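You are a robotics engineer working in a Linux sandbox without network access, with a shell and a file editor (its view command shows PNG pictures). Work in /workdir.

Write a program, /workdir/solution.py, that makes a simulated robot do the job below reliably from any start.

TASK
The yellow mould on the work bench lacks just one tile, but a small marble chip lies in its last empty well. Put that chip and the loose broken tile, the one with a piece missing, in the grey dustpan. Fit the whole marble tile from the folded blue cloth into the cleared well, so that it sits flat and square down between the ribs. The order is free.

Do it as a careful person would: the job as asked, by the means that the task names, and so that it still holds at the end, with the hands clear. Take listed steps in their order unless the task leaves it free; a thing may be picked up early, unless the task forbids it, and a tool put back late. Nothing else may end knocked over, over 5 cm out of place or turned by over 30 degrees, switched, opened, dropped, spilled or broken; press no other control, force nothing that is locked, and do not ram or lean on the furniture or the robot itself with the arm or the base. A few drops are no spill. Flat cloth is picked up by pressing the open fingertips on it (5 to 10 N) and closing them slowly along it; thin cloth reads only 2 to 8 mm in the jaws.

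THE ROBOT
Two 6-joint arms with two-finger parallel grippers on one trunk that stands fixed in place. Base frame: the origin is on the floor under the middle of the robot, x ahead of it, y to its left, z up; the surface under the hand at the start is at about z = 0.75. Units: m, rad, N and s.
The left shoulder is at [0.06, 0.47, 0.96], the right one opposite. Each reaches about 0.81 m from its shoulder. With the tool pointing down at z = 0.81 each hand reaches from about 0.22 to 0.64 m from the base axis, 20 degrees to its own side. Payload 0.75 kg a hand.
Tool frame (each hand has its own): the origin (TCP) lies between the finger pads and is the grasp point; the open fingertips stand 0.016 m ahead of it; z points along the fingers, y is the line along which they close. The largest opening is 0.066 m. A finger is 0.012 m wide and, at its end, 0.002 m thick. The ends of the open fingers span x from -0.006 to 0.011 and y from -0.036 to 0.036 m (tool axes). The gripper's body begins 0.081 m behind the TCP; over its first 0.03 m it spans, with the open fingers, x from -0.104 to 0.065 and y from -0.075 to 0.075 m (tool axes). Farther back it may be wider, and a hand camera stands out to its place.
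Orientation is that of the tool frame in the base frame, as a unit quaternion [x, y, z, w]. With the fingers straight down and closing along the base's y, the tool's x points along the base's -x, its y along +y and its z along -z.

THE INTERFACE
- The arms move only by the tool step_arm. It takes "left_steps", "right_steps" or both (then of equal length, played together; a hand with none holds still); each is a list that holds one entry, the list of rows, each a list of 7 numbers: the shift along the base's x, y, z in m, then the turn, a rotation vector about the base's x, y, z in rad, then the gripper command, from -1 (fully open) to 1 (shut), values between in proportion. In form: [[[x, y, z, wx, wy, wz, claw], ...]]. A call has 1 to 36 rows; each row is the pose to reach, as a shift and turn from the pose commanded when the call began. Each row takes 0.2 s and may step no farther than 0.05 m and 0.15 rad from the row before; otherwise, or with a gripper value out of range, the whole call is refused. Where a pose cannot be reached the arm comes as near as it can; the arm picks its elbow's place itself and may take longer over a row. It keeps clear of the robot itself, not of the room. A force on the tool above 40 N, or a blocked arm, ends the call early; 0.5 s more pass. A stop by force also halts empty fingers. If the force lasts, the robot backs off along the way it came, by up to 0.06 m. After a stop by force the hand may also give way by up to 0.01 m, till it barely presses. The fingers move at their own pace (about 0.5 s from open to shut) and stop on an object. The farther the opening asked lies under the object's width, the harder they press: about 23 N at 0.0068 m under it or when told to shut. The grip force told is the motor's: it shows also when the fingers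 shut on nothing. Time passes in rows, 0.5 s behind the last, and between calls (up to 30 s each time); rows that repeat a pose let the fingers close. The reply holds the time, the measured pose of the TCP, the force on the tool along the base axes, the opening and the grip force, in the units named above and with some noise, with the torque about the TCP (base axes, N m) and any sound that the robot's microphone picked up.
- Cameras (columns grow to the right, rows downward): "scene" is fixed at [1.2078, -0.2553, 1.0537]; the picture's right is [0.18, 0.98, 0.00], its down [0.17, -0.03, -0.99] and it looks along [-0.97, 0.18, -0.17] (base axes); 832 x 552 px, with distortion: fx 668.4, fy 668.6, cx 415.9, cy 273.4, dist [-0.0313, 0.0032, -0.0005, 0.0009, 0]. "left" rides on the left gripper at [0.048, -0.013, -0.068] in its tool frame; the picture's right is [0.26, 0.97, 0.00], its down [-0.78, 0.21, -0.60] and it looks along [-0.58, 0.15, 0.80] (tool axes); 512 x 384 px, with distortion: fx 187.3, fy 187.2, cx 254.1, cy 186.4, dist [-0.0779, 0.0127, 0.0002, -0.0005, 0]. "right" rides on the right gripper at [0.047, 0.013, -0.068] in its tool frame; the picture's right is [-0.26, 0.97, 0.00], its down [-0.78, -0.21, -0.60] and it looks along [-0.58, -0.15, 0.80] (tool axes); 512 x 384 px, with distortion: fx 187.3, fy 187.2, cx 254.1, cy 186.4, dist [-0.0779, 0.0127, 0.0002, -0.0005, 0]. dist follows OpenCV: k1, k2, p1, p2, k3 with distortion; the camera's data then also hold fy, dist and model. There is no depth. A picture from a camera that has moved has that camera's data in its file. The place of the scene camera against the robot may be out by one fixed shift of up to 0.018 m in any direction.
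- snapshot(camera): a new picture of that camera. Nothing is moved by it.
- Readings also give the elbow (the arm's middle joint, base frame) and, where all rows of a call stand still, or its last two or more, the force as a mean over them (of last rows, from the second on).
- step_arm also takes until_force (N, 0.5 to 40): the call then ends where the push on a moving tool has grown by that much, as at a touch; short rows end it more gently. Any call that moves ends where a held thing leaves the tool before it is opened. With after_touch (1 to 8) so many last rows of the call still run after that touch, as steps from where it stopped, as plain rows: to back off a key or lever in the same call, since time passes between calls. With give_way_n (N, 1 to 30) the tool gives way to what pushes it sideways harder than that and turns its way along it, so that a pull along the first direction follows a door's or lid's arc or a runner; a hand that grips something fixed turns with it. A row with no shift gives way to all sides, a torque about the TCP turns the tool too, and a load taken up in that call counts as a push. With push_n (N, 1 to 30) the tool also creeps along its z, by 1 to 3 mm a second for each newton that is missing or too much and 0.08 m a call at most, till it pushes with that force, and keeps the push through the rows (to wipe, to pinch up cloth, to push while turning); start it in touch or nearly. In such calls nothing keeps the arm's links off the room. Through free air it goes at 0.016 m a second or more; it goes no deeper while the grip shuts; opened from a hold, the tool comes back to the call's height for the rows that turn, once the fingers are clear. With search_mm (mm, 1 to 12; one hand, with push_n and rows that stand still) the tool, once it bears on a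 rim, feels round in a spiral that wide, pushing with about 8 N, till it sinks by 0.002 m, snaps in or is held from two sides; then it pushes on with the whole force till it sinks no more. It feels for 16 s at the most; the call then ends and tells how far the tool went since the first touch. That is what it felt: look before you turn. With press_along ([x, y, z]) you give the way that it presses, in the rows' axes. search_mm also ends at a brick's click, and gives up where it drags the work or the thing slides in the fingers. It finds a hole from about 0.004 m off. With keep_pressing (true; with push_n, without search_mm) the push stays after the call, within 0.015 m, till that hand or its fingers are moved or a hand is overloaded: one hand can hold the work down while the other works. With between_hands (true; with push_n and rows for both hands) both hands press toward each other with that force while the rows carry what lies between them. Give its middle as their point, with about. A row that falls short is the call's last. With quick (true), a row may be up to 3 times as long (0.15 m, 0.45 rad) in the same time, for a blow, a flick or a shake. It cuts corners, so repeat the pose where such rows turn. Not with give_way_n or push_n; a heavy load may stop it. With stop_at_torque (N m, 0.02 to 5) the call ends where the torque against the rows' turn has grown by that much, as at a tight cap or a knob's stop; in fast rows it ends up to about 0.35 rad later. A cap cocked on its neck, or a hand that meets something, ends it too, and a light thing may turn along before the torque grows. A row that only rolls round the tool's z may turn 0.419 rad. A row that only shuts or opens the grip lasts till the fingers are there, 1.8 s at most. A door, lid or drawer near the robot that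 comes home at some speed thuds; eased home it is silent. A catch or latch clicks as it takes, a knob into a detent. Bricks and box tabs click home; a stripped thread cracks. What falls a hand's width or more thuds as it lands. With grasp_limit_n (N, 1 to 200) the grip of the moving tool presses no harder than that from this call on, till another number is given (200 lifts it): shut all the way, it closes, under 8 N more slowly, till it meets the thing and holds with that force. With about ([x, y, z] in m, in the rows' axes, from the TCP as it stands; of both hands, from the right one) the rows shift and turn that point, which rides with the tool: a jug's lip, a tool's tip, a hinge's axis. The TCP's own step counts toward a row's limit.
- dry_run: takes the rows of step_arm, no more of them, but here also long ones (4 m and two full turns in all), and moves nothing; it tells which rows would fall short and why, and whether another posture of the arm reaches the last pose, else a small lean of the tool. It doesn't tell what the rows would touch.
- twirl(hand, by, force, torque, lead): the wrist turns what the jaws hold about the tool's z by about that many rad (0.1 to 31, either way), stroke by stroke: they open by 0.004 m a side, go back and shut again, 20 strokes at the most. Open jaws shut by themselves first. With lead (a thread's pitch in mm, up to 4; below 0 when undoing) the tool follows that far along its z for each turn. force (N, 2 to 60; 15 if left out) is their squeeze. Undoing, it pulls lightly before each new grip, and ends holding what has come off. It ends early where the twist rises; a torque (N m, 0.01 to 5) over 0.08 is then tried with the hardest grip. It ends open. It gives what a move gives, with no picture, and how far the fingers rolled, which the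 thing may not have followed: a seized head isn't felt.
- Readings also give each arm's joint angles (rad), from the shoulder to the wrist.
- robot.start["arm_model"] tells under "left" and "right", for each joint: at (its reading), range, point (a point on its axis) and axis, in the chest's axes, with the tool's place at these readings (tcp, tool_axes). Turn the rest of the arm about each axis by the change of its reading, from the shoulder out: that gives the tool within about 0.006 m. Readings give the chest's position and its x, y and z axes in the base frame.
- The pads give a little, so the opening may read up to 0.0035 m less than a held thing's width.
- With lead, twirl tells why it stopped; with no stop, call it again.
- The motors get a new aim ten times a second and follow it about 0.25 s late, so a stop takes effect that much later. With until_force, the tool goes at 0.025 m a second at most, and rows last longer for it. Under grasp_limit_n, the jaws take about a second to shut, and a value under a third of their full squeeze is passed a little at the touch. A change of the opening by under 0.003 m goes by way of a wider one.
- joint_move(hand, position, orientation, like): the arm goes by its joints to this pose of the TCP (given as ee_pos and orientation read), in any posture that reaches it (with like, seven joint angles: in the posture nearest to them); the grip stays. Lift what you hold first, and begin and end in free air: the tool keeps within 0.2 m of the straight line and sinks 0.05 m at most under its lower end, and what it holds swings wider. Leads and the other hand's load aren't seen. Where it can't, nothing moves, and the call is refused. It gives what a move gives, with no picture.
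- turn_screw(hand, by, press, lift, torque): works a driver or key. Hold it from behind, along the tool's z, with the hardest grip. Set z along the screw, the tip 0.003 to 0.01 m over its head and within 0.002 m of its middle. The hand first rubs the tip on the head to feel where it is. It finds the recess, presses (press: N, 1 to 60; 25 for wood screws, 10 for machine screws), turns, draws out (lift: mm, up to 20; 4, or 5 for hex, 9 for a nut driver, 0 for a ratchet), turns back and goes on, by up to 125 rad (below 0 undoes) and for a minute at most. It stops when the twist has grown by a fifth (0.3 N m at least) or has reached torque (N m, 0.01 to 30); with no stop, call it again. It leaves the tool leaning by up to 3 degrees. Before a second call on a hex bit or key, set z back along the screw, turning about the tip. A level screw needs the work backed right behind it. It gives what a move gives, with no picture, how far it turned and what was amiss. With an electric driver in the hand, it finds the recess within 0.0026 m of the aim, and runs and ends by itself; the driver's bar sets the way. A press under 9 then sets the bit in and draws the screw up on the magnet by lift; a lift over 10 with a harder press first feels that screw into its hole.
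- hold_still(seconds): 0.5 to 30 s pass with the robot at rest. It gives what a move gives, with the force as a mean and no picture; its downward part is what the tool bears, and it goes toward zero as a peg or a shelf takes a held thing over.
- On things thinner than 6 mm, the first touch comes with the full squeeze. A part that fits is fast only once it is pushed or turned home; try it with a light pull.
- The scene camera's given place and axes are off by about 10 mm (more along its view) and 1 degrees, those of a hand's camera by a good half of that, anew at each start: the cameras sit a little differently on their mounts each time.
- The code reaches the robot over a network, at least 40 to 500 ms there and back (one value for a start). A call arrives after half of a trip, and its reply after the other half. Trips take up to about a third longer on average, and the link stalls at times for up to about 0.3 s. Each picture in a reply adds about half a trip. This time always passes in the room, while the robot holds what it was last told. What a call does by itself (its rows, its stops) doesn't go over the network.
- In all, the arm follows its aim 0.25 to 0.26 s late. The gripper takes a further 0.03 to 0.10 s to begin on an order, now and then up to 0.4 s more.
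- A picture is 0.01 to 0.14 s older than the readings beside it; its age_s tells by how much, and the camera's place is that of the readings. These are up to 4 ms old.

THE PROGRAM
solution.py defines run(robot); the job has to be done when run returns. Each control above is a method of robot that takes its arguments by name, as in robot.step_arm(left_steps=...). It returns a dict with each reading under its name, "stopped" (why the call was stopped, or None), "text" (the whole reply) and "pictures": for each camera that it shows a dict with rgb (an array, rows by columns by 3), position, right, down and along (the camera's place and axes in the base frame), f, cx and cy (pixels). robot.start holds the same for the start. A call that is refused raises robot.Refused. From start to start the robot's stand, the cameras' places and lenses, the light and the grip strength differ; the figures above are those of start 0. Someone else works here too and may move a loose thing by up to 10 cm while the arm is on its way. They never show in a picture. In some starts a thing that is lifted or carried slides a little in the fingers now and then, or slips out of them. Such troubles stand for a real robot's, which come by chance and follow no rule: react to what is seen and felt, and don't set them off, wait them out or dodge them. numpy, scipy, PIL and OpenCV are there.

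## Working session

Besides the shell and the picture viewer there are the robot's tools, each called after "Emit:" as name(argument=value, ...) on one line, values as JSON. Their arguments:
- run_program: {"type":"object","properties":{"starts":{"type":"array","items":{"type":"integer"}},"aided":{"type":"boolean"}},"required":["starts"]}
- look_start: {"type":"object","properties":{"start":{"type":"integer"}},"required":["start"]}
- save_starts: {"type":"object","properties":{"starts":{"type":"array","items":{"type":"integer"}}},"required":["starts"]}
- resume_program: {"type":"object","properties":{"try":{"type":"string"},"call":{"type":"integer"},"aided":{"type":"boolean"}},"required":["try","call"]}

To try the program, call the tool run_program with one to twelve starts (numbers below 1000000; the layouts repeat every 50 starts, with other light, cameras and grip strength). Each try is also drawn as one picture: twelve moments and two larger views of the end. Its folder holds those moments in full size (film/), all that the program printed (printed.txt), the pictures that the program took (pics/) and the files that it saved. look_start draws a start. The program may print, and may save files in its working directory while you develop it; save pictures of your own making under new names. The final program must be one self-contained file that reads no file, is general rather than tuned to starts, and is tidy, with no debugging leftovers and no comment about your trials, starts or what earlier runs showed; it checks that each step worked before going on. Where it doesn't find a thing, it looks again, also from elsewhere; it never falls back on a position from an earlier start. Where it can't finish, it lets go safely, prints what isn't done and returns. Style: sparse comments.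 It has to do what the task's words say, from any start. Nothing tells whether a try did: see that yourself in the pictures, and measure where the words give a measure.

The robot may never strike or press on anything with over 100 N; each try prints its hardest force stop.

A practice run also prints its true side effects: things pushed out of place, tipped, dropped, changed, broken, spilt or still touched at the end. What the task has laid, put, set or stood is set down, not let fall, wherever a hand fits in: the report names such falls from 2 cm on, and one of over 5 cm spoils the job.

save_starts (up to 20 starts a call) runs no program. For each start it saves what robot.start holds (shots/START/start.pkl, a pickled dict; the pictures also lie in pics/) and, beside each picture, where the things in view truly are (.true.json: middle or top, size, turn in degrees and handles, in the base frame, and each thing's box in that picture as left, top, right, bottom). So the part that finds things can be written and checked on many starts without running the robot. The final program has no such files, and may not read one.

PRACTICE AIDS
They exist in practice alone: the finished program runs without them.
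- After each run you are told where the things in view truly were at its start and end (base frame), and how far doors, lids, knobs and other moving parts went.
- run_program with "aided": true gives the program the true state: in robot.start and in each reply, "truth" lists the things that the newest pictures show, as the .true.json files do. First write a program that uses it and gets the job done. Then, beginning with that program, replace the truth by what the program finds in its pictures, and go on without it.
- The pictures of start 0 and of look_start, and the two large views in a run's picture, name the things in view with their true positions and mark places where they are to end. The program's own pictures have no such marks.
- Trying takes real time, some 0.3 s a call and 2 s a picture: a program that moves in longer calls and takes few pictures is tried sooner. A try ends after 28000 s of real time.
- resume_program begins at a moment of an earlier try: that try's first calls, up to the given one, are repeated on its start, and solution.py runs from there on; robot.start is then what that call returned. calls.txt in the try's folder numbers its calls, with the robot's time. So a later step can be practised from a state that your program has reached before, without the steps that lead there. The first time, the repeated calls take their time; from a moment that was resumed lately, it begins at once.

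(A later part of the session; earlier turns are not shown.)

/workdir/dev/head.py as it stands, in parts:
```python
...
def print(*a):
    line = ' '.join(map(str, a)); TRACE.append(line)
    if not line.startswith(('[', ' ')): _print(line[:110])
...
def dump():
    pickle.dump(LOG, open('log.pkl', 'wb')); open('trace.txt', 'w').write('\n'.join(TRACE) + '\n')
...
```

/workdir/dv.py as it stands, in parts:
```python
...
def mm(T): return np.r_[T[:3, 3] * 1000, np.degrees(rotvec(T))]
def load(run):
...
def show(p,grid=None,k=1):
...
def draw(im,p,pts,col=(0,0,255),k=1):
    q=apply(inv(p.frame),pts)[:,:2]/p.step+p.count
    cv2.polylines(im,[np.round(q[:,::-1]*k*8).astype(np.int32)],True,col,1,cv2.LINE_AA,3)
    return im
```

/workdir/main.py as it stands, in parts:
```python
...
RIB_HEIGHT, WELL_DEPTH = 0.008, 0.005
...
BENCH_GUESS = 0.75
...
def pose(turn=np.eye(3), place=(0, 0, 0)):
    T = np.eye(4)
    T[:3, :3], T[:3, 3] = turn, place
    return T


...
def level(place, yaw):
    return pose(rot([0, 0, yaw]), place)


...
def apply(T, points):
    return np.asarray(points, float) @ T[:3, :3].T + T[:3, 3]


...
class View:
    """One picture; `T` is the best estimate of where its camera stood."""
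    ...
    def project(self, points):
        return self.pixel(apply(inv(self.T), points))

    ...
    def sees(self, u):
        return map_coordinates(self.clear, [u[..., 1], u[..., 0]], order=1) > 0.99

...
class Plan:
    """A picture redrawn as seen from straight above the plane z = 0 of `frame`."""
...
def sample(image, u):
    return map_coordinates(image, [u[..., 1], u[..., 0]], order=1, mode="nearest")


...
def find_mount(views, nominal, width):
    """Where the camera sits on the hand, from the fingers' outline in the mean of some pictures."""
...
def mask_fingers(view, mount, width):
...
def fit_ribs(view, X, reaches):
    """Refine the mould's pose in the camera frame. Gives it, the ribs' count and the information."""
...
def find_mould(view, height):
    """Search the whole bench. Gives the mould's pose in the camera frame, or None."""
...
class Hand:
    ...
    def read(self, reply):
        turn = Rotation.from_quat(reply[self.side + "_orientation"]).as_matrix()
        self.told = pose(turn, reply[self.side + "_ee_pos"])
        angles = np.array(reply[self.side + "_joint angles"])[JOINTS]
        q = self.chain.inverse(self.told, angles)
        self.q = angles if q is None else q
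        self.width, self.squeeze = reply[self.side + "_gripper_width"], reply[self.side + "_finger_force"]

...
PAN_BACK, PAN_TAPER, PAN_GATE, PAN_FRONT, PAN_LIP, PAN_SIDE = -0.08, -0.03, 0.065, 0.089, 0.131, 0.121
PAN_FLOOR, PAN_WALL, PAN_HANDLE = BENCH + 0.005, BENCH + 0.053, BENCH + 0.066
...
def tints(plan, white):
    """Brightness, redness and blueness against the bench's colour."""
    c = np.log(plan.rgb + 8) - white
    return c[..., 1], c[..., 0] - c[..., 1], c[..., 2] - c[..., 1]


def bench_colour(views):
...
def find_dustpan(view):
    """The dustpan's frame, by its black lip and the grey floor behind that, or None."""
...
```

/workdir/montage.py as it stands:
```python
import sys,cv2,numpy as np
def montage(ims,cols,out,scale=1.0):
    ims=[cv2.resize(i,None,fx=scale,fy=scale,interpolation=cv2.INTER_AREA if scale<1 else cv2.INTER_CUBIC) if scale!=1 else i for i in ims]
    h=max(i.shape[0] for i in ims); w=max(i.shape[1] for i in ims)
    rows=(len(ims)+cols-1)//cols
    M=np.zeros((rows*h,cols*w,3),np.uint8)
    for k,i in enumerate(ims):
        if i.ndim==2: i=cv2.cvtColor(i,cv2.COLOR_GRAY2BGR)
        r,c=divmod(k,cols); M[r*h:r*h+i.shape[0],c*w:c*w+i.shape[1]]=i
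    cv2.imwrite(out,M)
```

View /workdir/runs/032_start121/film.png

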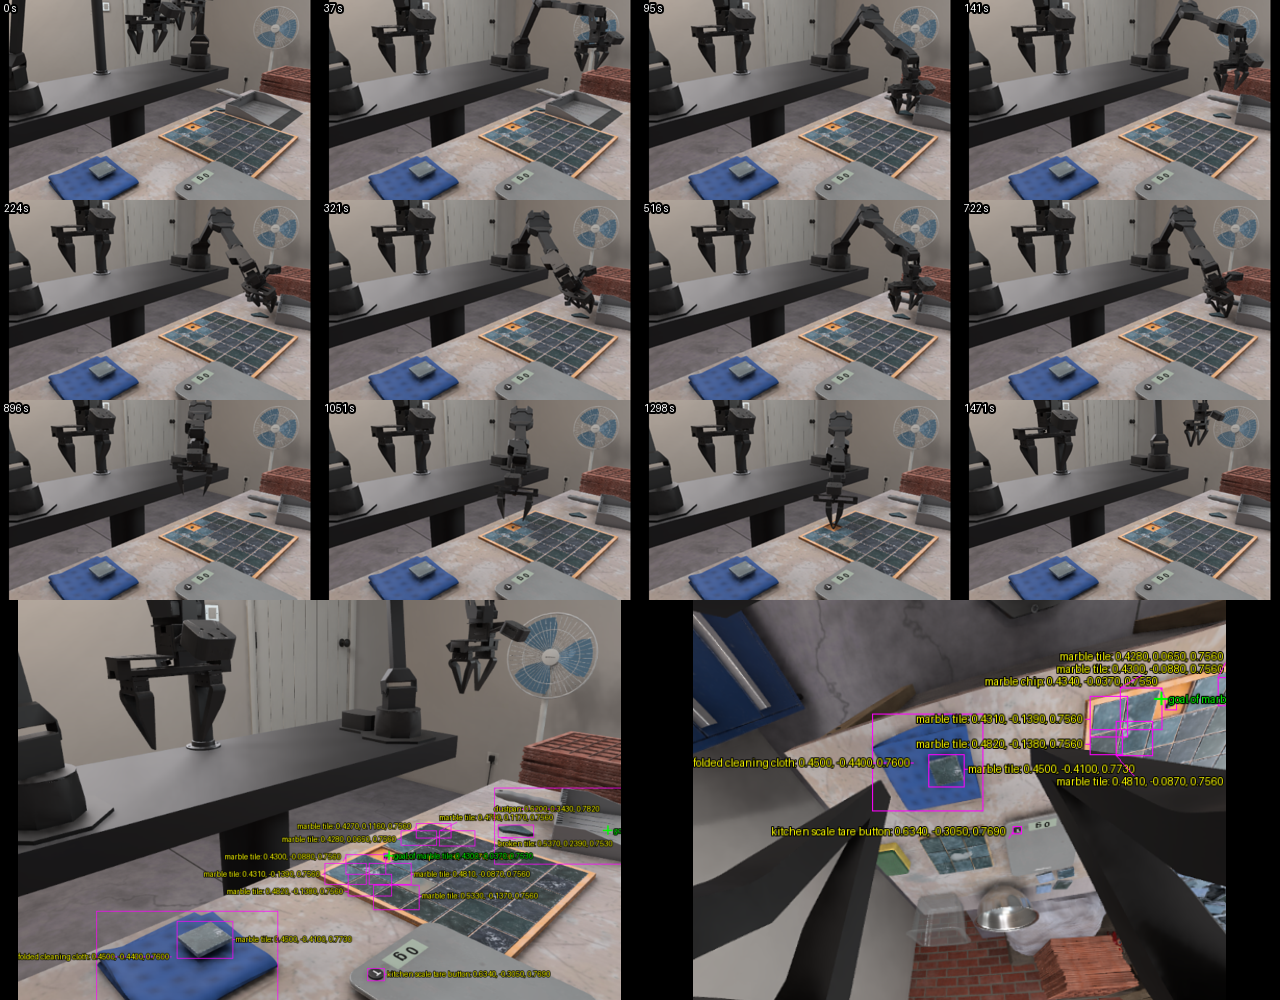

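```bash
cd /workdir && sed -n 1,150p runs/032_start121/calls.txt | cut -c1-150; ls runs/032_start121/pics | grep png | head -70 | tr '\n' ' '; echo; cat build.py; cat dev/head.py dev/full.py; ls dev src
```

```text
1 1.0 s joint_move
2 2.1 s joint_move
3 5.8 s step_arm
4 8.7 s step_arm
5 9.2 s snapshot
6 12.0 s step_arm
7 12.4 s snapshot
8 15.8 s step_arm
9 16.2 s snapshot
10 18.9 s step_arm
11 19.4 s snapshot
12 23.6 s step_arm
13 24.0 s snapshot
14 27.8 s step_arm
15 28.4 s snapshot
16 31.1 s step_arm
17 31.6 s snapshot
18 37.4 s step_arm
19 37.8 s snapshot
20 41.8 s step_arm
21 42.3 s snapshot
22 47.1 s step_arm
23 47.6 s snapshot
24 49.5 s step_arm
25 51.3 s step_arm
26 53.3 s step_arm
27 55.1 s step_arm
28 56.6 s step_arm
29 59.4 s step_arm
30 61.0 s step_arm
31 62.2 s joint_move
32 64.2 s step_arm
33 67.7 s step_arm
34 68.2 s snapshot
35 72.0 s step_arm
36 72.5 s snapshot
37 77.2 s step_arm
38 77.7 s snapshot
39 79.9 s step_arm
40 81.6 s step_arm
41 83.2 s step_arm
42 85.2 s step_arm
43 87.1 s step_arm
44 88.7 s step_arm
45 90.7 s step_arm
46 95.1 s step_arm
47 95.6 s snapshot
48 97.8 s step_arm
49 99.6 s step_arm
50 101.6 s step_arm
51 103.4 s step_arm
52 106.2 s step_arm
53 106.7 s snapshot
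54 109.6 s step_arm
55 110.0 s snapshot
56 113.4 s step_arm
57 113.8 s snapshot
58 117.2 s step_arm
59 117.7 s snapshot
60 120.0 s step_arm
61 120.5 s snapshot
62 122.7 s step_arm
63 124.5 s step_arm
64 126.1 s step_arm
65 131.1 s step_arm
66 133.0 s step_arm
67 136.8 s step_arm
68 137.3 s snapshot
69 141.0 s step_arm
70 141.5 s snapshot
71 144.0 s step_arm
72 144.5 s snapshot
73 146.8 s step_arm
74 148.6 s step_arm
75 150.1 s step_arm
76 151.7 s step_arm
77 153.3 s step_arm
78 158.3 s step_arm
79 160.3 s step_arm
80 163.9 s step_arm
81 164.4 s snapshot
82 168.1 s step_arm
83 168.5 s snapshot
84 176.5 s step_arm
85 177.0 s snapshot
86 181.3 s step_arm
87 181.8 s snapshot
88 184.2 s step_arm
89 185.9 s step_arm
90 187.5 s step_arm
91 189.5 s step_arm
92 191.3 s step_arm
93 192.9 s step_arm
94 194.9 s step_arm
95 197.1 s step_arm
96 199.1 s step_arm
97 201.1 s step_arm
98 202.9 s step_arm
99 208.9 s step_arm
100 209.4 s snapshot
101 212.8 s step_arm
102 213.3 s snapshot
103 221.0 s step_arm
104 221.5 s snapshot
105 223.8 s step_arm
106 224.2 s snapshot
107 226.4 s step_arm
108 228.2 s step_arm
109 230.2 s step_arm
110 232.0 s step_arm
111 233.5 s step_arm
112 235.5 s step_arm
113 238.0 s step_arm
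114 239.8 s step_arm
115 241.8 s step_arm
116 243.4 s step_arm
117 249.4 s step_arm
118 249.8 s snapshot
119 253.2 s step_arm
120 253.7 s snapshot
121 261.3 s step_arm
122 261.8 s snapshot
123 264.0 s step_arm
124 264.5 s snapshot
125 266.7 s step_arm
126 268.5 s step_arm
127 270.1 s step_arm
128 272.1 s step_arm
129 274.3 s step_arm
130 275.9 s step_arm
131 277.9 s step_arm
132 280.2 s step_arm
133 281.9 s step_arm
134 283.9 s step_arm
135 285.5 s step_arm
136 291.5 s step_arm
137 292.0 s snapshot
138 295.3 s step_arm
139 295.8 s snapshot
140 303.8 s step_arm
141 304.2 s snapshot
142 306.4 s step_arm
143 308.2 s step_arm
144 310.2 s step_arm
145 312.0 s step_arm
146 313.5 s step_arm
147 315.5 s step_arm
148 317.7 s step_arm
149 319.5 s step_arm
150 321.5 s step_arm
000_left.png 000_right.png 000_scene.png 006_left.png 009_left.png 011_left.png 014_left.png 016_left.png 019_left.png 022_left.png 025_left.png 027_left.png 030_left.png 044_left.png 046_left.png 049_left.png 061_left.png 068_left.png 071_left.png 073_left.png 076_left.png 078_left.png 087_left.png 090_left.png 092_left.png 103_left.png 106_left.png 108_left.png 111_left.png 126_left.png 129_left.png 131_left.png 133_left.png 147_left.png 150_left.png 152_left.png 154_left.png 169_left.png 171_left.png 174_left.png 187_left.png 189_left.png 192_left.png 194_left.png 208_left.png 210_left.png 213_left.png 215_left.png 217_left.png 233_left.png 235_left.png 238_left.png 240_left.png 253_left.png 255_left.png 257_left.png 270_left.png 272_left.png 274_left.png 276_left.png 279_left.png 287_left.png 289_left.png 292_left.png 304_left.png 307_left.png 309_left.png 311_left.png 324_left.png 326_left.png 
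import glob,sys
src=''.join(open(f).read() for f in sorted(glob.glob('/workdir/src/*.py')))
open('/workdir/main.py','w').write(src)
if len(sys.argv)>1:
    extra='' if sys.argv[1]=='final' else ''.join('\n\n'+open(f).read() for f in sys.argv[1:])
    open('/workdir/solution.py','w').write(src+extra)
import pickle, time, functools
np.set_printoptions(precision=1, suppress=True, linewidth=200)
LOG = []
_print, TRACE = print, []
def print(*a):
    line = ' '.join(map(str, a)); TRACE.append(line)
    if not line.startswith(('[', ' ')): _print(line[:110])
def mm(T): return np.r_[T[:3, 3] * 1000, np.degrees(rotvec(T))]
def dump():
    pickle.dump(LOG, open('log.pkl', 'wb')); open('trace.txt', 'w').write('\n'.join(TRACE) + '\n')
_look = Hand.look
def _logged(self, *a, **k):
    v = _look(self, *a, **k)
    w = View.__new__(View); w.__dict__.update(v.__dict__); w.rgb = v.rgb.astype(np.uint8); w.clear = v.clear.astype(np.uint8)
    LOG.append(dict(w.__dict__, side=self.side, mount=self.mount, tool=self.tool, q=self.q, width=self.width, tag=getattr(self, 'tag', ''), truth=getattr(self, 'truth', None)))
    v.index = len(LOG) - 1
    return v
Hand.look = _logged

def _snap(self):
    reply = self.robot.snapshot(camera=self.side)
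    self.truth = reply.get('truth')
    view = View(reply["pictures"][self.side])
    self.told_mounts.append(inv(self.told) @ view.told)
    return view
Hand.snap = _snap

def traced(cls, name, tell):
    f = getattr(cls, name)
    @functools.wraps(f)
    def g(self, *a, **k):
        r = f(self, *a, **k)
        s = tell(self, r, *a)
        if s: print(f'[{len(LOG) - 1}]', name, s)
        return r
    setattr(cls, name, g)
def short(T):
    if T is None: return 'None'
    return f'{(T[:3, 3] - [-.1275, -.0255, 0]) * 1000} yaw {np.degrees(wrap(yaw_of(T), np.pi / 2)):.1f} tilt {np.degrees(T[:2, 2])}'
traced(Job, 'locate', lambda s, r, h, k: f'{k} {r.middle * 1000} {r.area:.0f} {r.by_change} tilt {np.degrees(r.tilt[:2, 2])}')
traced(Job, 'pick', lambda s, r, h, k, p: f'{k} w {h.width * 1000:.1f} F {h.squeeze} claw {h.claw:.2f}')
traced(Job, 'locate_cloth', lambda s, r: f'{s.site.cloth[0][:3, 3] * 1000} {s.site.cloth[1] * 1000}')
traced(Job, 'carry', lambda s, r, h, *a: f'w {h.width * 1000:.1f} F {h.squeeze}')
traced(Face, 'find', lambda s, r, *a: short(r))
traced(Job, 'nudge', lambda s, r, *a: 'done')
_recover = Job.recover
def _rec(self, hand, kind):
    print(f'   at {apply(hand.tool, TIP) * 1000} w {hand.width * 1000:.1f}')
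    return _recover(self, hand, kind)
Job.recover = _rec
def resumed(robot):
    if 'arm_model' not in robot.start or 'left' not in robot.start.get('pictures', {}):
        old = pickle.load(open('/workdir/shots/0/start.pkl', 'rb'))
        robot.start.setdefault('arm_model', old['arm_model'])
        robot.start['pictures'] = {s: robot.snapshot(camera=s)['pictures'][s] for s in ('left', 'right')}

traced(Job, 'compare', lambda s, r, h, k, n: f'{r[0]:.2f}')
traced(Job, 'drag', lambda s, r, h, p: f'to {h.tip * 1000}')
_see = Job.locate
def _loc(self, hand, kind):
    try:
        return _see(self, hand, kind)
    finally:
        ts = {t['name']: t for t in (hand.truth or [])}
        t, w = ts.get({'chip': 'marble chip'}.get(kind, kind)), ts.get('first row third well')
        if w: self.well_true = np.array(w['top'])
        if t and hasattr(self, 'well_true'):
            print('      true', (np.array(t['centre']) - self.well_true + [-.1275, -.0255, -.005]) * 1000, t['yaw'], t['tilt'])
Job.locate = _loc
_run = run
def run(robot):
    try:
        _run(robot)
    finally:
        dump()
dev:
d1.py
d2.py
e1.py
e10.py
e11.py
e12.py
e2.py
e3.py
e4.py
e5.py
e6.py
e7.py
e8.py
e9.py
full.py
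head.py
inject.py

src:
a_geometry.py
b_view.py
c_mould.py
d_hand.py
e_things.py
f_grasp.py
g_tile.py
h_job.py
```

```bash
cd /workdir && python3 - <<'EOF'
import cv2, numpy as np
names=("025","027","030","044","046","049","061","068","071","073","076","078")
ims=[]
for n in names:
    im=cv2.imread(f"/workdir/runs/032_start121/pics/{n}_left.png")
    cv2.putText(im,n,(5,22),cv2.FONT_HERSHEY_SIMPLEX,0.7,(0,255,255),2)
    ims.append(im)
cv2.imwrite("/workdir/sheet_121.png", np.vstack([np.hstack(ims[i:i+3]) for i in (0,3,6,9)]))
EOF
python3 - <<'EOF'
import json
for n in ("025","027","030","044","046","049","061","068","071","073","076","078"):
    d=json.load(open(f"/workdir/runs/032_start121/pics/{n}_left.json"))
    print(n,{k:d[k] for k in d if k in("position","along","time")})
EOF
cat dv.py; cat stub.py | head -60
```

```text
025 {'position': [0.49, 0.2839, 1.0102], 'along': [0.5916, 0.0149, -0.8061]}
027 {'position': [0.3508, 0.1908, 0.9476], 'along': [0.5599, -0.1933, -0.8057]}
030 {'position': [0.3394, 0.1575, 0.8589], 'along': [0.5692, 0.2215, -0.7918]}
044 {'position': [0.4738, 0.2736, 1.0058], 'along': [0.5889, -0.0031, -0.8082]}
046 {'position': [0.3414, 0.1944, 0.9532], 'along': [0.5583, -0.2066, -0.8035]}
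049 {'position': [0.3371, 0.1569, 0.8581], 'along': [0.5679, 0.2169, -0.794]}
061 {'position': [0.5023, 0.2528, 0.8463], 'along': [0.588, -0.0123, -0.8088]}
068 {'position': [0.4754, 0.2723, 1.0104], 'along': [0.5971, -0.0064, -0.8021]}
071 {'position': [0.4161, 0.2776, 1.0401], 'along': [0.5944, -0.032, -0.8035]}
073 {'position': [0.4608, 0.2112, 1.0412], 'along': [0.7131, -0.1637, -0.6817]}
076 {'position': [0.5076, 0.2519, 0.9455], 'along': [0.5874, -0.0112, -0.8092]}
078 {'position': [0.5142, 0.2507, 0.8588], 'along': [0.5926, -0.0138, -0.8053]}
import pickle,time,json,glob
from main import *
from montage import montage
np.set_printoptions(precision=1,suppress=True,linewidth=220)
WELL0=np.array([-.1275,-.0255,0])
def mm(T): return np.r_[T[:3, 3] * 1000, np.degrees(rotvec(T))]
def load(run):
    out=[]
    for e in pickle.load(open(f'runs/{run}/log.pkl','rb')):
        if 'rgb' not in e: continue
        v=View.__new__(View); v.__dict__.update(e); v.rgb=v.rgb.astype(np.float32); v.clear=v.clear.astype(np.float32); out.append(v)
    for side in ('left','right'):
        V=[v for v in out if v.side==side]
        w=next((v.white for v in V if v.white is not None),None)
        for v in V: v.white=w
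    return out
def bgr(v): return np.ascontiguousarray(v.rgb.astype(np.uint8)[:,:,::-1])
def show(p,grid=None,k=1):
    im=cv2.resize(np.ascontiguousarray(p.rgb.astype(np.uint8)[:,:,::-1]),None,fx=k,fy=k)
    if grid:
      for ax,n in enumerate(p.count):
        c=p.frame[ax,3]
        for g in np.arange(np.ceil((c-n*p.step)/grid),(c+n*p.step)/grid):
            i=int(round(((g*grid-c)/p.step+n)*k))
            if ax==0: cv2.line(im,(0,i),(8,i),(255,0,0),1); cv2.putText(im,'%d'%round(g*grid*1000),(10,i+4),0,.35,(255,0,0))
            else: cv2.line(im,(i,0),(i,8),(255,0,0),1); cv2.putText(im,'%d'%round(g*grid*1000),(i-10,20),0,.35,(255,0,0))
    return im
def draw(im,p,pts,col=(0,0,255),k=1):
    q=apply(inv(p.frame),pts)[:,:2]/p.step+p.count
    cv2.polylines(im,[np.round(q[:,::-1]*k*8).astype(np.int32)],True,col,1,cv2.LINE_AA,3)
    return im
from dv import *
class Stub:
    Refused=KeyError
    def __init__(s,n):
        s.start=pickle.load(open(f'shots/{n}/start.pkl','rb'))
        s.well=[t for t in json.load(open(f'shots/{n}/pics/000_scene.true.json'))['things'] if 'well' in t['name']][0]['top']
    def joint_move(s,**k): return s.start
def job_at(n):
    r=Stub(n); j=Job(r); j.site=Site(WELL0); j.site.pan=level([-.035,.287,PAN_FLOOR],0)
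    j.site.cloth=(level([-.105,-.432,CLOTH],0),np.array([.152,.152]))
    for h in (j.left,j.right):
        h.model[:3]=WELL0-[r.well[0],r.well[1],0.758]
        h.q=h.angles(h.vantage(np.array([-.13,.19*h.sign,0]),.1))
    return j
```

View /workdir/sheet_121.png

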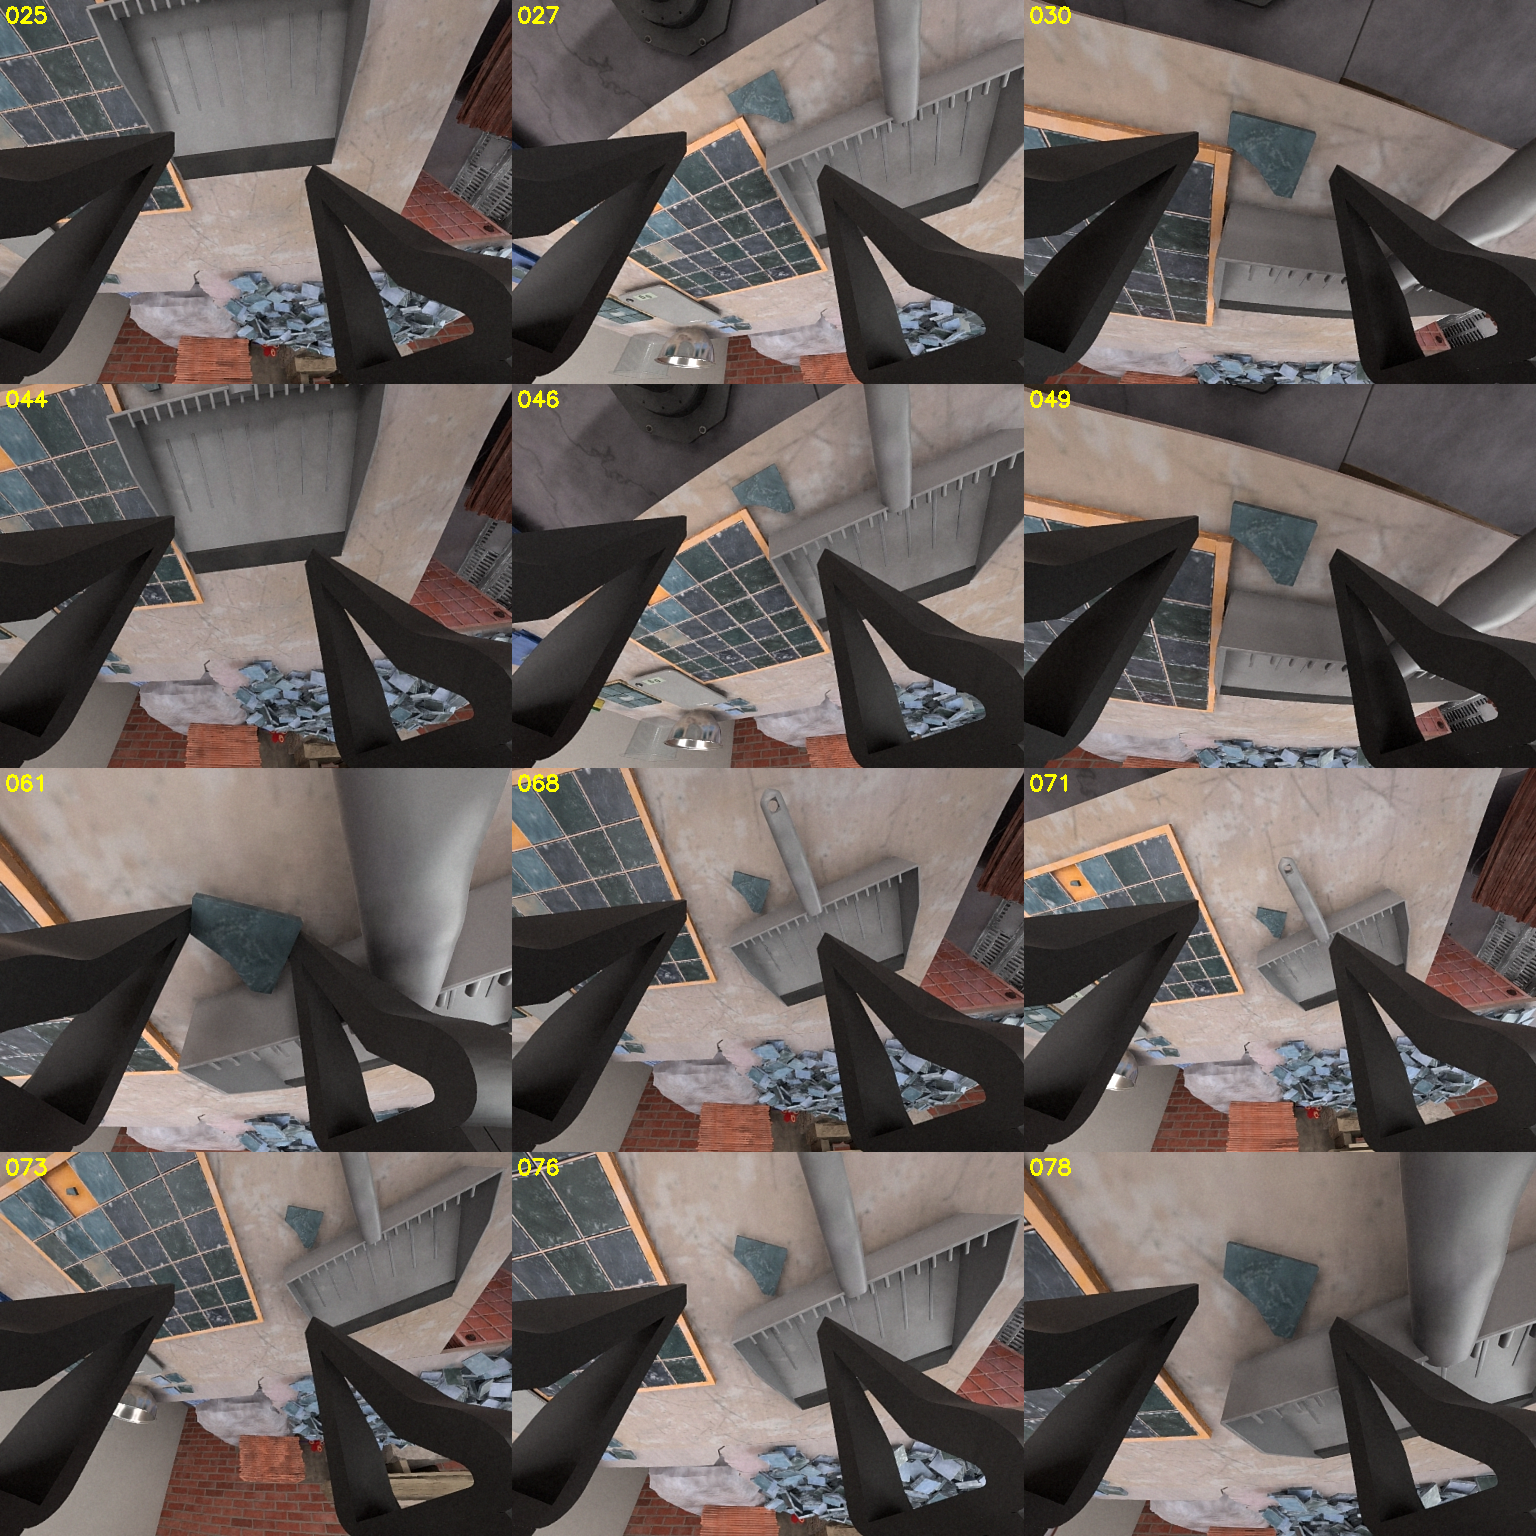

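```bash
cd /workdir && cat > pan121.py <<'EOF'
from dv import *
def view_of(run, n, side='left'):
    d = json.load(open(f'runs/{run}/pics/{n}_{side}.json'))
    d['rgb'] = cv2.imread(f'runs/{run}/pics/{n}_{side}.png')[:, :, ::-1]
    return View(d)
if __name__ == '__main__':
    run = '032_start121'
    names = ['006','009','011','014','016','019','022','025','044','068','071','073']
    views = [view_of(run, n) for n in names]
    start = pickle.load(open('shots/0/start.pkl', 'rb'))
    d0 = view_of(run, '000')
    s0 = View(start['pictures']['left'])
    nominal = inv(pose(Rotation.from_quat(start['left_orientation']).as_matrix(), start['left_ee_pos'])) @ s0.told
    mount = find_mount(views[:7], nominal, 0.066)
    for v in views:
        mask_fingers(v, mount, 0.066)
    X = find_mould(views[0], BENCH_GUESS + RIB_HEIGHT)
    M = views[0].told @ X
    for v, n in zip(views, names):
        X, c, _ = fit_ribs(v, inv(v.told) @ M, (16, 12, 9, 6, 4, 3, 2))
        v.T = inv(X)
        print(n, c, mm(v.T))
    white = bench_colour(views[:7])
    ims = []
    for v, n in zip(views, names):
        v.white = white
        pan = find_dustpan(v)
        print(n, None if pan is None else mm(pan))
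        if n in ('025', '044'):
            p = Plan(v, level([0, 0.28, PAN_FLOOR], 0), (0.25, 0.25), 0.001)
            im = show(p, 0.05)
            if pan is not None:
                draw(im, p, apply(pan, [[PAN_BACK, -PAN_SIDE, 0], [PAN_LIP, -PAN_SIDE, 0], [PAN_LIP, PAN_SIDE, 0], [PAN_BACK, PAN_SIDE, 0]]))
                draw(im, p, apply(pan, [[PAN_FRONT, -PAN_SIDE, 0], [PAN_FRONT, PAN_SIDE, 0]]))
            light, red, blue = tints(p, white)
            neutral = (red > -0.165) & (red < -0.05) & (blue < 0.2) & (blue > 0.02)
            m = np.zeros_like(im); m[neutral & (light < -0.42)] = (0, 0, 255); m[neutral & (light >= -0.42)] = (200, 200, 200); m[~p.seen] = (80, 0, 0)
            l = cv2.applyColorMap(np.clip((light + 1.2) / 1.4 * 255, 0, 255).astype(np.uint8), cv2.COLORMAP_JET)
            ims.append(np.hstack([im, m, l]))
    cv2.imwrite('pan121.png', np.vstack(ims))
    pickle.dump(views, open('pan121.pkl', 'wb'))
EOF
python3 build.py && python3 pan121.py
```

```text
006 397 [-257.2  176.   313.1  110.4   99.1   30.3]
009 359 [-141.3  154.3  273.7  103.4  102.    35. ]
011 291 [-111.4  296.5  270.8  129.    67.4   23.4]
014 405 [-178.3  231.2  208.7  132.6   59.8   20.5]
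016 309 [-154.7  100.1  188.    92.   123.4   40.8]
019 359 [-83.4 146.7 162.5 109.9  74.1  31.6]
022 367 [-156.3   86.3  173.1  126.1   42.5   20.2]
025 141 [-60.5 301.9 249.3 112.4  98.8  33.3]
044 140 [-76.7 291.3 244.9 113.5  97.4  32.5]
068 154 [-75.1 289.9 249.7 112.8  97.1  32.8]
071 150 [-134.3  294.7  279.3  115.2   94.    31.9]
073 343 [-87.9 227.  281.9 108.8  82.9  33.9]
006 None
009 None
011 None
014 None
016 None
019 None
022 None
025 [  3.3 280.1  -3.    0.    0.  177. ]
044 [  7.2 279.4  -3.    0.    0.  178. ]
068 None
071 None
073 [ 94.1 363.2  -3.    0.    0.   19. ]
```

View /workdir/pan121.png

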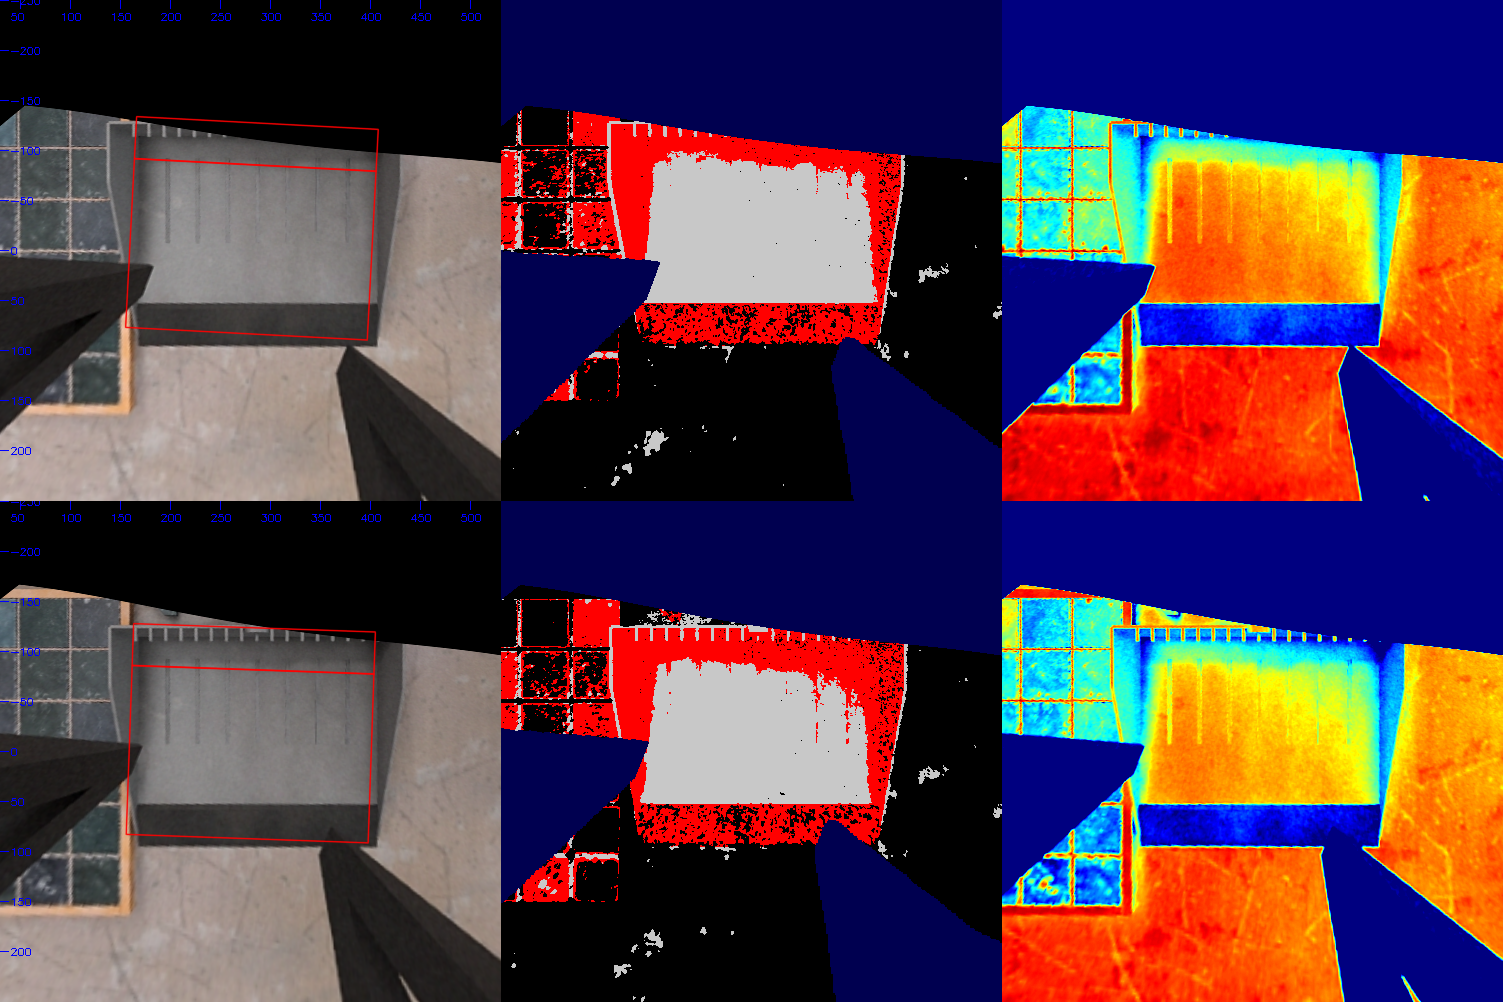

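```bash
cd /workdir && nproc && free -g | head -2 && ls runs/*/log.pkl | wc -l && cat > panset.py <<'EOF'
"""Collect left-camera views (with poses in the mould frame) from all runs."""
from dv import *
from pan121 import view_of
import os
from multiprocessing import Pool
cv2.setNumThreads(1)
start = pickle.load(open('shots/0/start.pkl', 'rb'))
nominal = inv(pose(Rotation.from_quat(start['left_orientation']).as_matrix(), start['left_ee_pos'])) @ View(start['pictures']['left']).told
def slim(v, run, n):
    d = dict(v.__dict__); d['rgb'] = v.rgb.astype(np.uint8); d['clear'] = v.clear.astype(np.uint8); d['run'] = run; d['n'] = n
    d.pop('truth', None)
    return d
def from_pics(run):
    names = [os.path.basename(f).split('_')[0] for f in sorted(glob.glob(f'runs/{run}/pics/*_left.png'))][1:]
    names = names[:34]
    views = [view_of(run, n) for n in names]
    mount = find_mount(views[:7], nominal, 0.066)
    for v in views: mask_fingers(v, mount, 0.066)
    M = views[0].told @ find_mould(views[0], BENCH_GUESS + RIB_HEIGHT)
    out = []
    for v, n in zip(views, names):
        X, c, _ = fit_ribs(v, inv(v.told) @ M, (16, 12, 9, 6, 4, 3, 2))
        v.T, v.count = inv(X), c
    white = bench_colour([v for v in views[:7] if v.count > 40])
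    for k, (v, n) in enumerate(zip(views, names)):
        v.white, v.k = white, k
        if v.count > 40 and v.T[2, 3] > 0.15 and norm(v.T[:3, 3] - (inv(M) @ v.told)[:3, 3]) < 0.035: out.append(slim(v, run, n))
    return out
def from_log(run):
    out = []
    try: V = [v for v in load(run) if v.side == 'left']
    except Exception as e: return []
    for k, v in enumerate(V):
        v.k = k
        if v.white is not None and v.T[2, 3] > 0.15 and v.width > 0.06: out.append(slim(v, run, str(k)))
    return out[:16]
def one(run):
    return from_log(run) if os.path.exists(f'runs/{run}/log.pkl') else from_pics(run)
if __name__ == '__main__':
    runs = [r for r in sorted(os.listdir('runs')) if r[:3] in ('031', '032') or (os.path.exists(f'runs/{r}/log.pkl') and int(r[:3]) >= 10)]
    with Pool(os.cpu_count()) as p: sets = p.map(one, runs, 1)
    print([(r, len(s)) for r, s in zip(runs, sets)])
    pickle.dump([d for s in sets for d in s], open('panset.pkl', 'wb'))
EOF
time OMP_NUM_THREADS=1 python3 panset.py; ls -la panset.pkl; cat dev/inject.py
```

```text
2
               total        used        free      shared  buff/cache   available
Mem:               3           0           3           0           0           3
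88
DROPS = None
_carry, _send = Job.carry, Hand.send
def carry(self, hand, corners, heading):
    kind = self.kind_now
    todo = self.drops.get(kind, [])
    hand.drop_when = todo.pop(0) if todo else None
    hand.drop_from = hand.tip.copy()
    try:
        _carry(self, hand, corners, heading)
    finally:
        hand.drop_when = None
def send(self, aims):
    when = getattr(self, 'drop_when', None)
    if when is None:
        return _send(self, aims)
    self.drop_when = None
    tips = np.array([apply(self.camera(a - self.lead(a, self.way)) @ self.fix @ inv(self.mount), TIP) for a in aims])
    run_ = np.r_[0, np.cumsum(norm(np.diff(tips[:, :2], axis=0), axis=1))]
    key, value = when
    v = {'s': run_, 'y': tips[:, 1], 'x': tips[:, 0]}[key]
    k = int(np.argmax(v >= value)) if (v >= value).any() else None
    if k is None or k < 1:
        return _send(self, aims)
    t = (value - v[k - 1]) / (v[k] - v[k - 1])
    last = aims[k - 1] + t * (aims[k] - aims[k - 1])
    _send(self, aims[:k] + [last, last])
    held = self.held
    self.grip(min(OPEN, self.width + 0.012))
    print(f'   DROPPED at {self.tip * 1000}')
    self.held = 0.0
    raise Trouble('injected drop')
Job.carry, Hand.send = carry, send
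_pick = Job.pick
def pick(self, hand, kind, piece):
    self.kind_now = kind
    return _pick(self, hand, kind, piece)
Job.pick = pick
_init = Job.__init__
def init(self, robot):
    _init(self, robot)
    rng = np.random.default_rng(int(abs(robot.start['left_ee_pos'][0] * 1e6) + abs(robot.start['right_ee_pos'][1] * 1e8)))
    self.drops = plan_drops(rng)
    print('drops', {k: [(a, round(b * 1000)) for a, b in v] for k, v in self.drops.items()})
Job.__init__ = initmultiprocessing.pool.RemoteTraceback: 
"""
Traceback (most recent call last):
  File "/workdir/panset.py", line 38, in one
    return from_log(run) if os.path.exists(f'runs/{run}/log.pkl') else from_pics(run)
           ~~~~~~~~^^^^^
  File "/workdir/panset.py", line 35, in from_log
    if v.white is not None and v.T[2, 3] > 0.15 and v.width > 0.06: out.append(slim(v, run, str(k)))
                                                    ^^^^^^^
AttributeError: 'View' object has no attribute 'width'
"""

The above exception was the direct cause of the following exception:

Traceback (most recent call last):
  File "/workdir/panset.py", line 41, in <module>
    with Pool(os.cpu_count()) as p: sets = p.map(one, runs, 1)
                                           ~~~~~^^^^^^^^^^^^^^
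AttributeError: 'View' object has no attribute 'width'

real	0m31.244s
user	0m50.665s
sys	0m9.121s
ls: cannot access 'panset.pkl': No such file or directory
```

```bash
cd /workdir && mkdir -p pans && python3 - <<'EOF'
s=open('panset.py').read()
s=s.replace("v.width > 0.06","getattr(v, 'width', 0) > 0.06")
s=s.replace("""    return from_log(run) if os.path.exists(f'runs/{run}/log.pkl') else from_pics(run)""","""    out = from_log(run) if os.path.exists(f'runs/{run}/log.pkl') else from_pics(run)
    if out: pickle.dump(out, open(f'pans/{run}.pkl', 'wb'))
    return len(out)""")
s=s.replace("""    print([(r, len(s)) for r, s in zip(runs, sets)])
    pickle.dump([d for s in sets for d in s], open('panset.pkl', 'wb'))""","""    print([(r, s) for r, s in zip(runs, sets)])""")
open('panset.py','w').write(s)
EOF
time OMP_NUM_THREADS=1 python3 panset.py; du -sh pans; df -h /workdir | tail -1
```

```text
[('010_start0', 11), ('010_start1', 11), ('011_start2', 0), ('011_start3', 0), ('012_start2', 0), ('013_start2', 0), ('014_start3', 0), ('015_start2', 0), ('016_start2', 0), ('016_start3', 0), ('016_start4', 0), ('016_start5', 0), ('017_start2', 0), ('018_start4', 16), ('018_start6', 12), ('018_start7', 16), ('019_start10', 14), ('019_start11', 14), ('019_start12', 16), ('019_start13', 14), ('019_start8', 14), ('019_start9', 14), ('020_start14', 14), ('020_start15', 14), ('020_start16', 14), ('020_start17', 14), ('020_start18', 14), ('020_start19', 14), ('021_start20', 16), ('021_start21', 16), ('021_start22', 16), ('021_start23', 16), ('022_start24', 16), ('022_start25', 16), ('022_start26', 16), ('022_start27', 16), ('023_start28', 14), ('023_start29', 14), ('023_start30', 14), ('023_start31', 14), ('023_start32', 14), ('023_start33', 14), ('023_start34', 16), ('023_start35',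 14), ('023_start36', 14), ('023_start37', 14), ('023_start38', 14), ('023_start39', 14), ('024_start40', 16), ('024_start41', 16), ('024_start42', 16), ('024_start43', 16), ('025_start18', 16), ('025_start34', 16), ('025_start41', 16), ('026_start34', 16), ('026_start41', 16), ('027_start12', 16), ('027_start34', 16), ('027_start41', 16), ('027_start42', 16), ('028_start34', 9), ('028_start42', 9), ('029_start12', 14), ('029_start18', 16), ('029_start29', 16), ('029_start34', 14), ('029_start41', 14), ('029_start42', 14), ('030_start29', 14), ('030_start44', 14), ('030_start45', 16), ('030_start46', 14), ('031_start100', 13), ('031_start101', 14), ('031_start102', 15), ('031_start103', 9), ('031_start104', 14), ('031_start105', 15), ('031_start106', 13), ('031_start107', 15), ('031_start108', 14), ('031_start109', 12), ('031_start110', 14), ('031_start111', 15), ('032_start112', 13), ('032_start113', 15), ('032_start114', 15), ('032_start115', 12), ('032_start116', 14), ('032_start117', 14), ('032_start118', 14), ('032_start119', 7), ('032_start120', 13), ('032_start121', 19), ('032_start122', 8), ('032_start123', 14)]
922M	pans
/dev/vda        252G  7.4G   74G  10% /
real	0m27.047s
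user	0m45.409s
sys	0m6.148s
```

```bash
cd /workdir && cat > panstat.py <<'EOF'
from dv import *
PAN = level([-.035, .287, PAN_FLOOR], 0)
def views_in(f):
    for d in pickle.load(open(f, 'rb')):
        v = View.__new__(View); v.__dict__.update(d); v.rgb = v.rgb.astype(np.float32); v.clear = v.clear.astype(np.float32)
        yield v
def patch(v, xs, ys, z):
    x, y = np.meshgrid(np.linspace(*xs, 12), np.linspace(*ys, 30))
    u = v.project(apply(PAN, np.stack([x, y, 0 * x + z], -1)))
    ok = v.sees(u)
    if ok.mean() < 0.7: return None
    c = np.log(np.stack([sample(v.rgb[..., k], u) for k in range(3)], -1)[ok] + 8) - v.white
    t = np.c_[c[:, 1], c[:, 0] - c[:, 1], c[:, 2] - c[:, 1]]
    return np.r_[np.median(t, 0), t.std(0)]
if __name__ == '__main__':
    np.set_printoptions(precision=2)
    R = {k: [] for k in ('lip', 'floor front', 'floor mid', 'floor back', 'bench', 'handle', 'step in', 'step out')}
    for f in sorted(glob.glob('pans/*.pkl')):
        for v in views_in(f):
            if v.run.endswith('121') and v.k > 12: continue
            if v.T[0, 3] > -0.11 and v.T[1, 3] > 0.25 and v.T[2, 3] > 0.2:
                a = dict(lip=patch(v, (0.096, 0.124), (-0.1, 0.1), 0), bench=patch(v, (0.138, 0.15), (-0.1, 0.1), -0.005))
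                a['floor front'] = patch(v, (0.07, 0.083), (-0.1, 0.1), 0)
                a['floor mid'] = patch(v, (0.0, 0.06), (-0.1, 0.1), 0)
                a['floor back'] = patch(v, (-0.075, -0.04), (-0.1, 0.1), 0)
                if a['lip'] is not None and a['floor front'] is not None: a['step in'] = a['floor front'] - a['lip']
                if a['lip'] is not None and a['bench'] is not None: a['step out'] = a['bench'] - a['lip']
            else:
                a = dict(handle=patch(v, (-0.19, -0.1), (-0.005, 0.005), PAN_HANDLE - PAN_FLOOR - 0.008))
            for k, p in a.items():
                if p is not None: R[k].append(p)
    for k, r in R.items():
        print(k, len(r)); print(np.percentile(r, [0, 2, 50, 98, 100], axis=0))
EOF
OMP_NUM_THREADS=1 python3 panstat.py
```

```text
lip 297
[[-1.09 -0.1   0.04  0.05  0.01  0.01]
 [-1.02 -0.1   0.04  0.05  0.01  0.01]
 [-0.91 -0.09  0.05  0.06  0.01  0.01]
 [-0.81 -0.08  0.06  0.06  0.02  0.02]
 [-0.78 -0.08  0.07  0.07  0.02  0.02]]
floor front 297
[[-0.22 -0.1   0.05  0.02  0.01  0.  ]
 [-0.16 -0.1   0.05  0.03  0.01  0.  ]
 [-0.06 -0.09  0.06  0.04  0.01  0.01]
 [ 0.04 -0.08  0.07  0.05  0.01  0.01]
 [ 0.07 -0.08  0.07  0.06  0.01  0.01]]
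floor mid 297
[[-0.23 -0.1   0.05  0.04  0.01  0.  ]
 [-0.19 -0.1   0.05  0.05  0.01  0.01]
 [-0.08 -0.09  0.06  0.11  0.05  0.02]
 [ 0.02 -0.08  0.07  0.13  0.05  0.02]
 [ 0.06 -0.08  0.07  0.15  0.06  0.02]]
floor back 49
[[-0.55 -0.11  0.05  0.09  0.01  0.  ]
 [-0.46 -0.1   0.05  0.09  0.01  0.01]
 [-0.28 -0.09  0.06  0.13  0.01  0.01]
 [-0.15 -0.08  0.07  0.16  0.01  0.01]
 [-0.13 -0.08  0.08  0.19  0.01  0.01]]
bench 296
[[-0.14 -0.03  0.01  0.02  0.01  0.01]
 [-0.06 -0.03  0.01  0.02  0.01  0.01]
 [ 0.04 -0.02  0.02  0.03  0.01  0.01]
 [ 0.14 -0.01  0.03  0.04  0.01  0.01]
 [ 0.17 -0.01  0.03  0.04  0.01  0.01]]
handle 43
[[-0.22 -0.1   0.05  0.03  0.01  0.01]
 [-0.2  -0.1   0.05  0.04  0.01  0.01]
 [-0.08 -0.09  0.06  0.08  0.01  0.01]
 [ 0.03 -0.09  0.07  0.14  0.02  0.01]
 [ 0.03 -0.09  0.07  0.14  0.02  0.01]]
step in 297
[[ 0.82 -0.01  0.   -0.04 -0.01 -0.01]
 [ 0.83 -0.01  0.   -0.03 -0.01 -0.01]
 [ 0.86 -0.01  0.01 -0.02 -0.01 -0.01]
 [ 0.89  0.    0.01 -0.   -0.   -0.01]
 [ 0.89  0.    0.02  0.01 -0.   -0.01]]
step out 296
[[ 0.91  0.06 -0.04 -0.04 -0.01 -0.01]
 [ 0.92  0.06 -0.04 -0.03 -0.01 -0.01]
 [ 0.96  0.07 -0.03 -0.03 -0.   -0.  ]
 [ 0.99  0.08 -0.03 -0.02 -0.    0.  ]
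 [ 1.    0.08 -0.02 -0.02 -0.    0.  ]]
```

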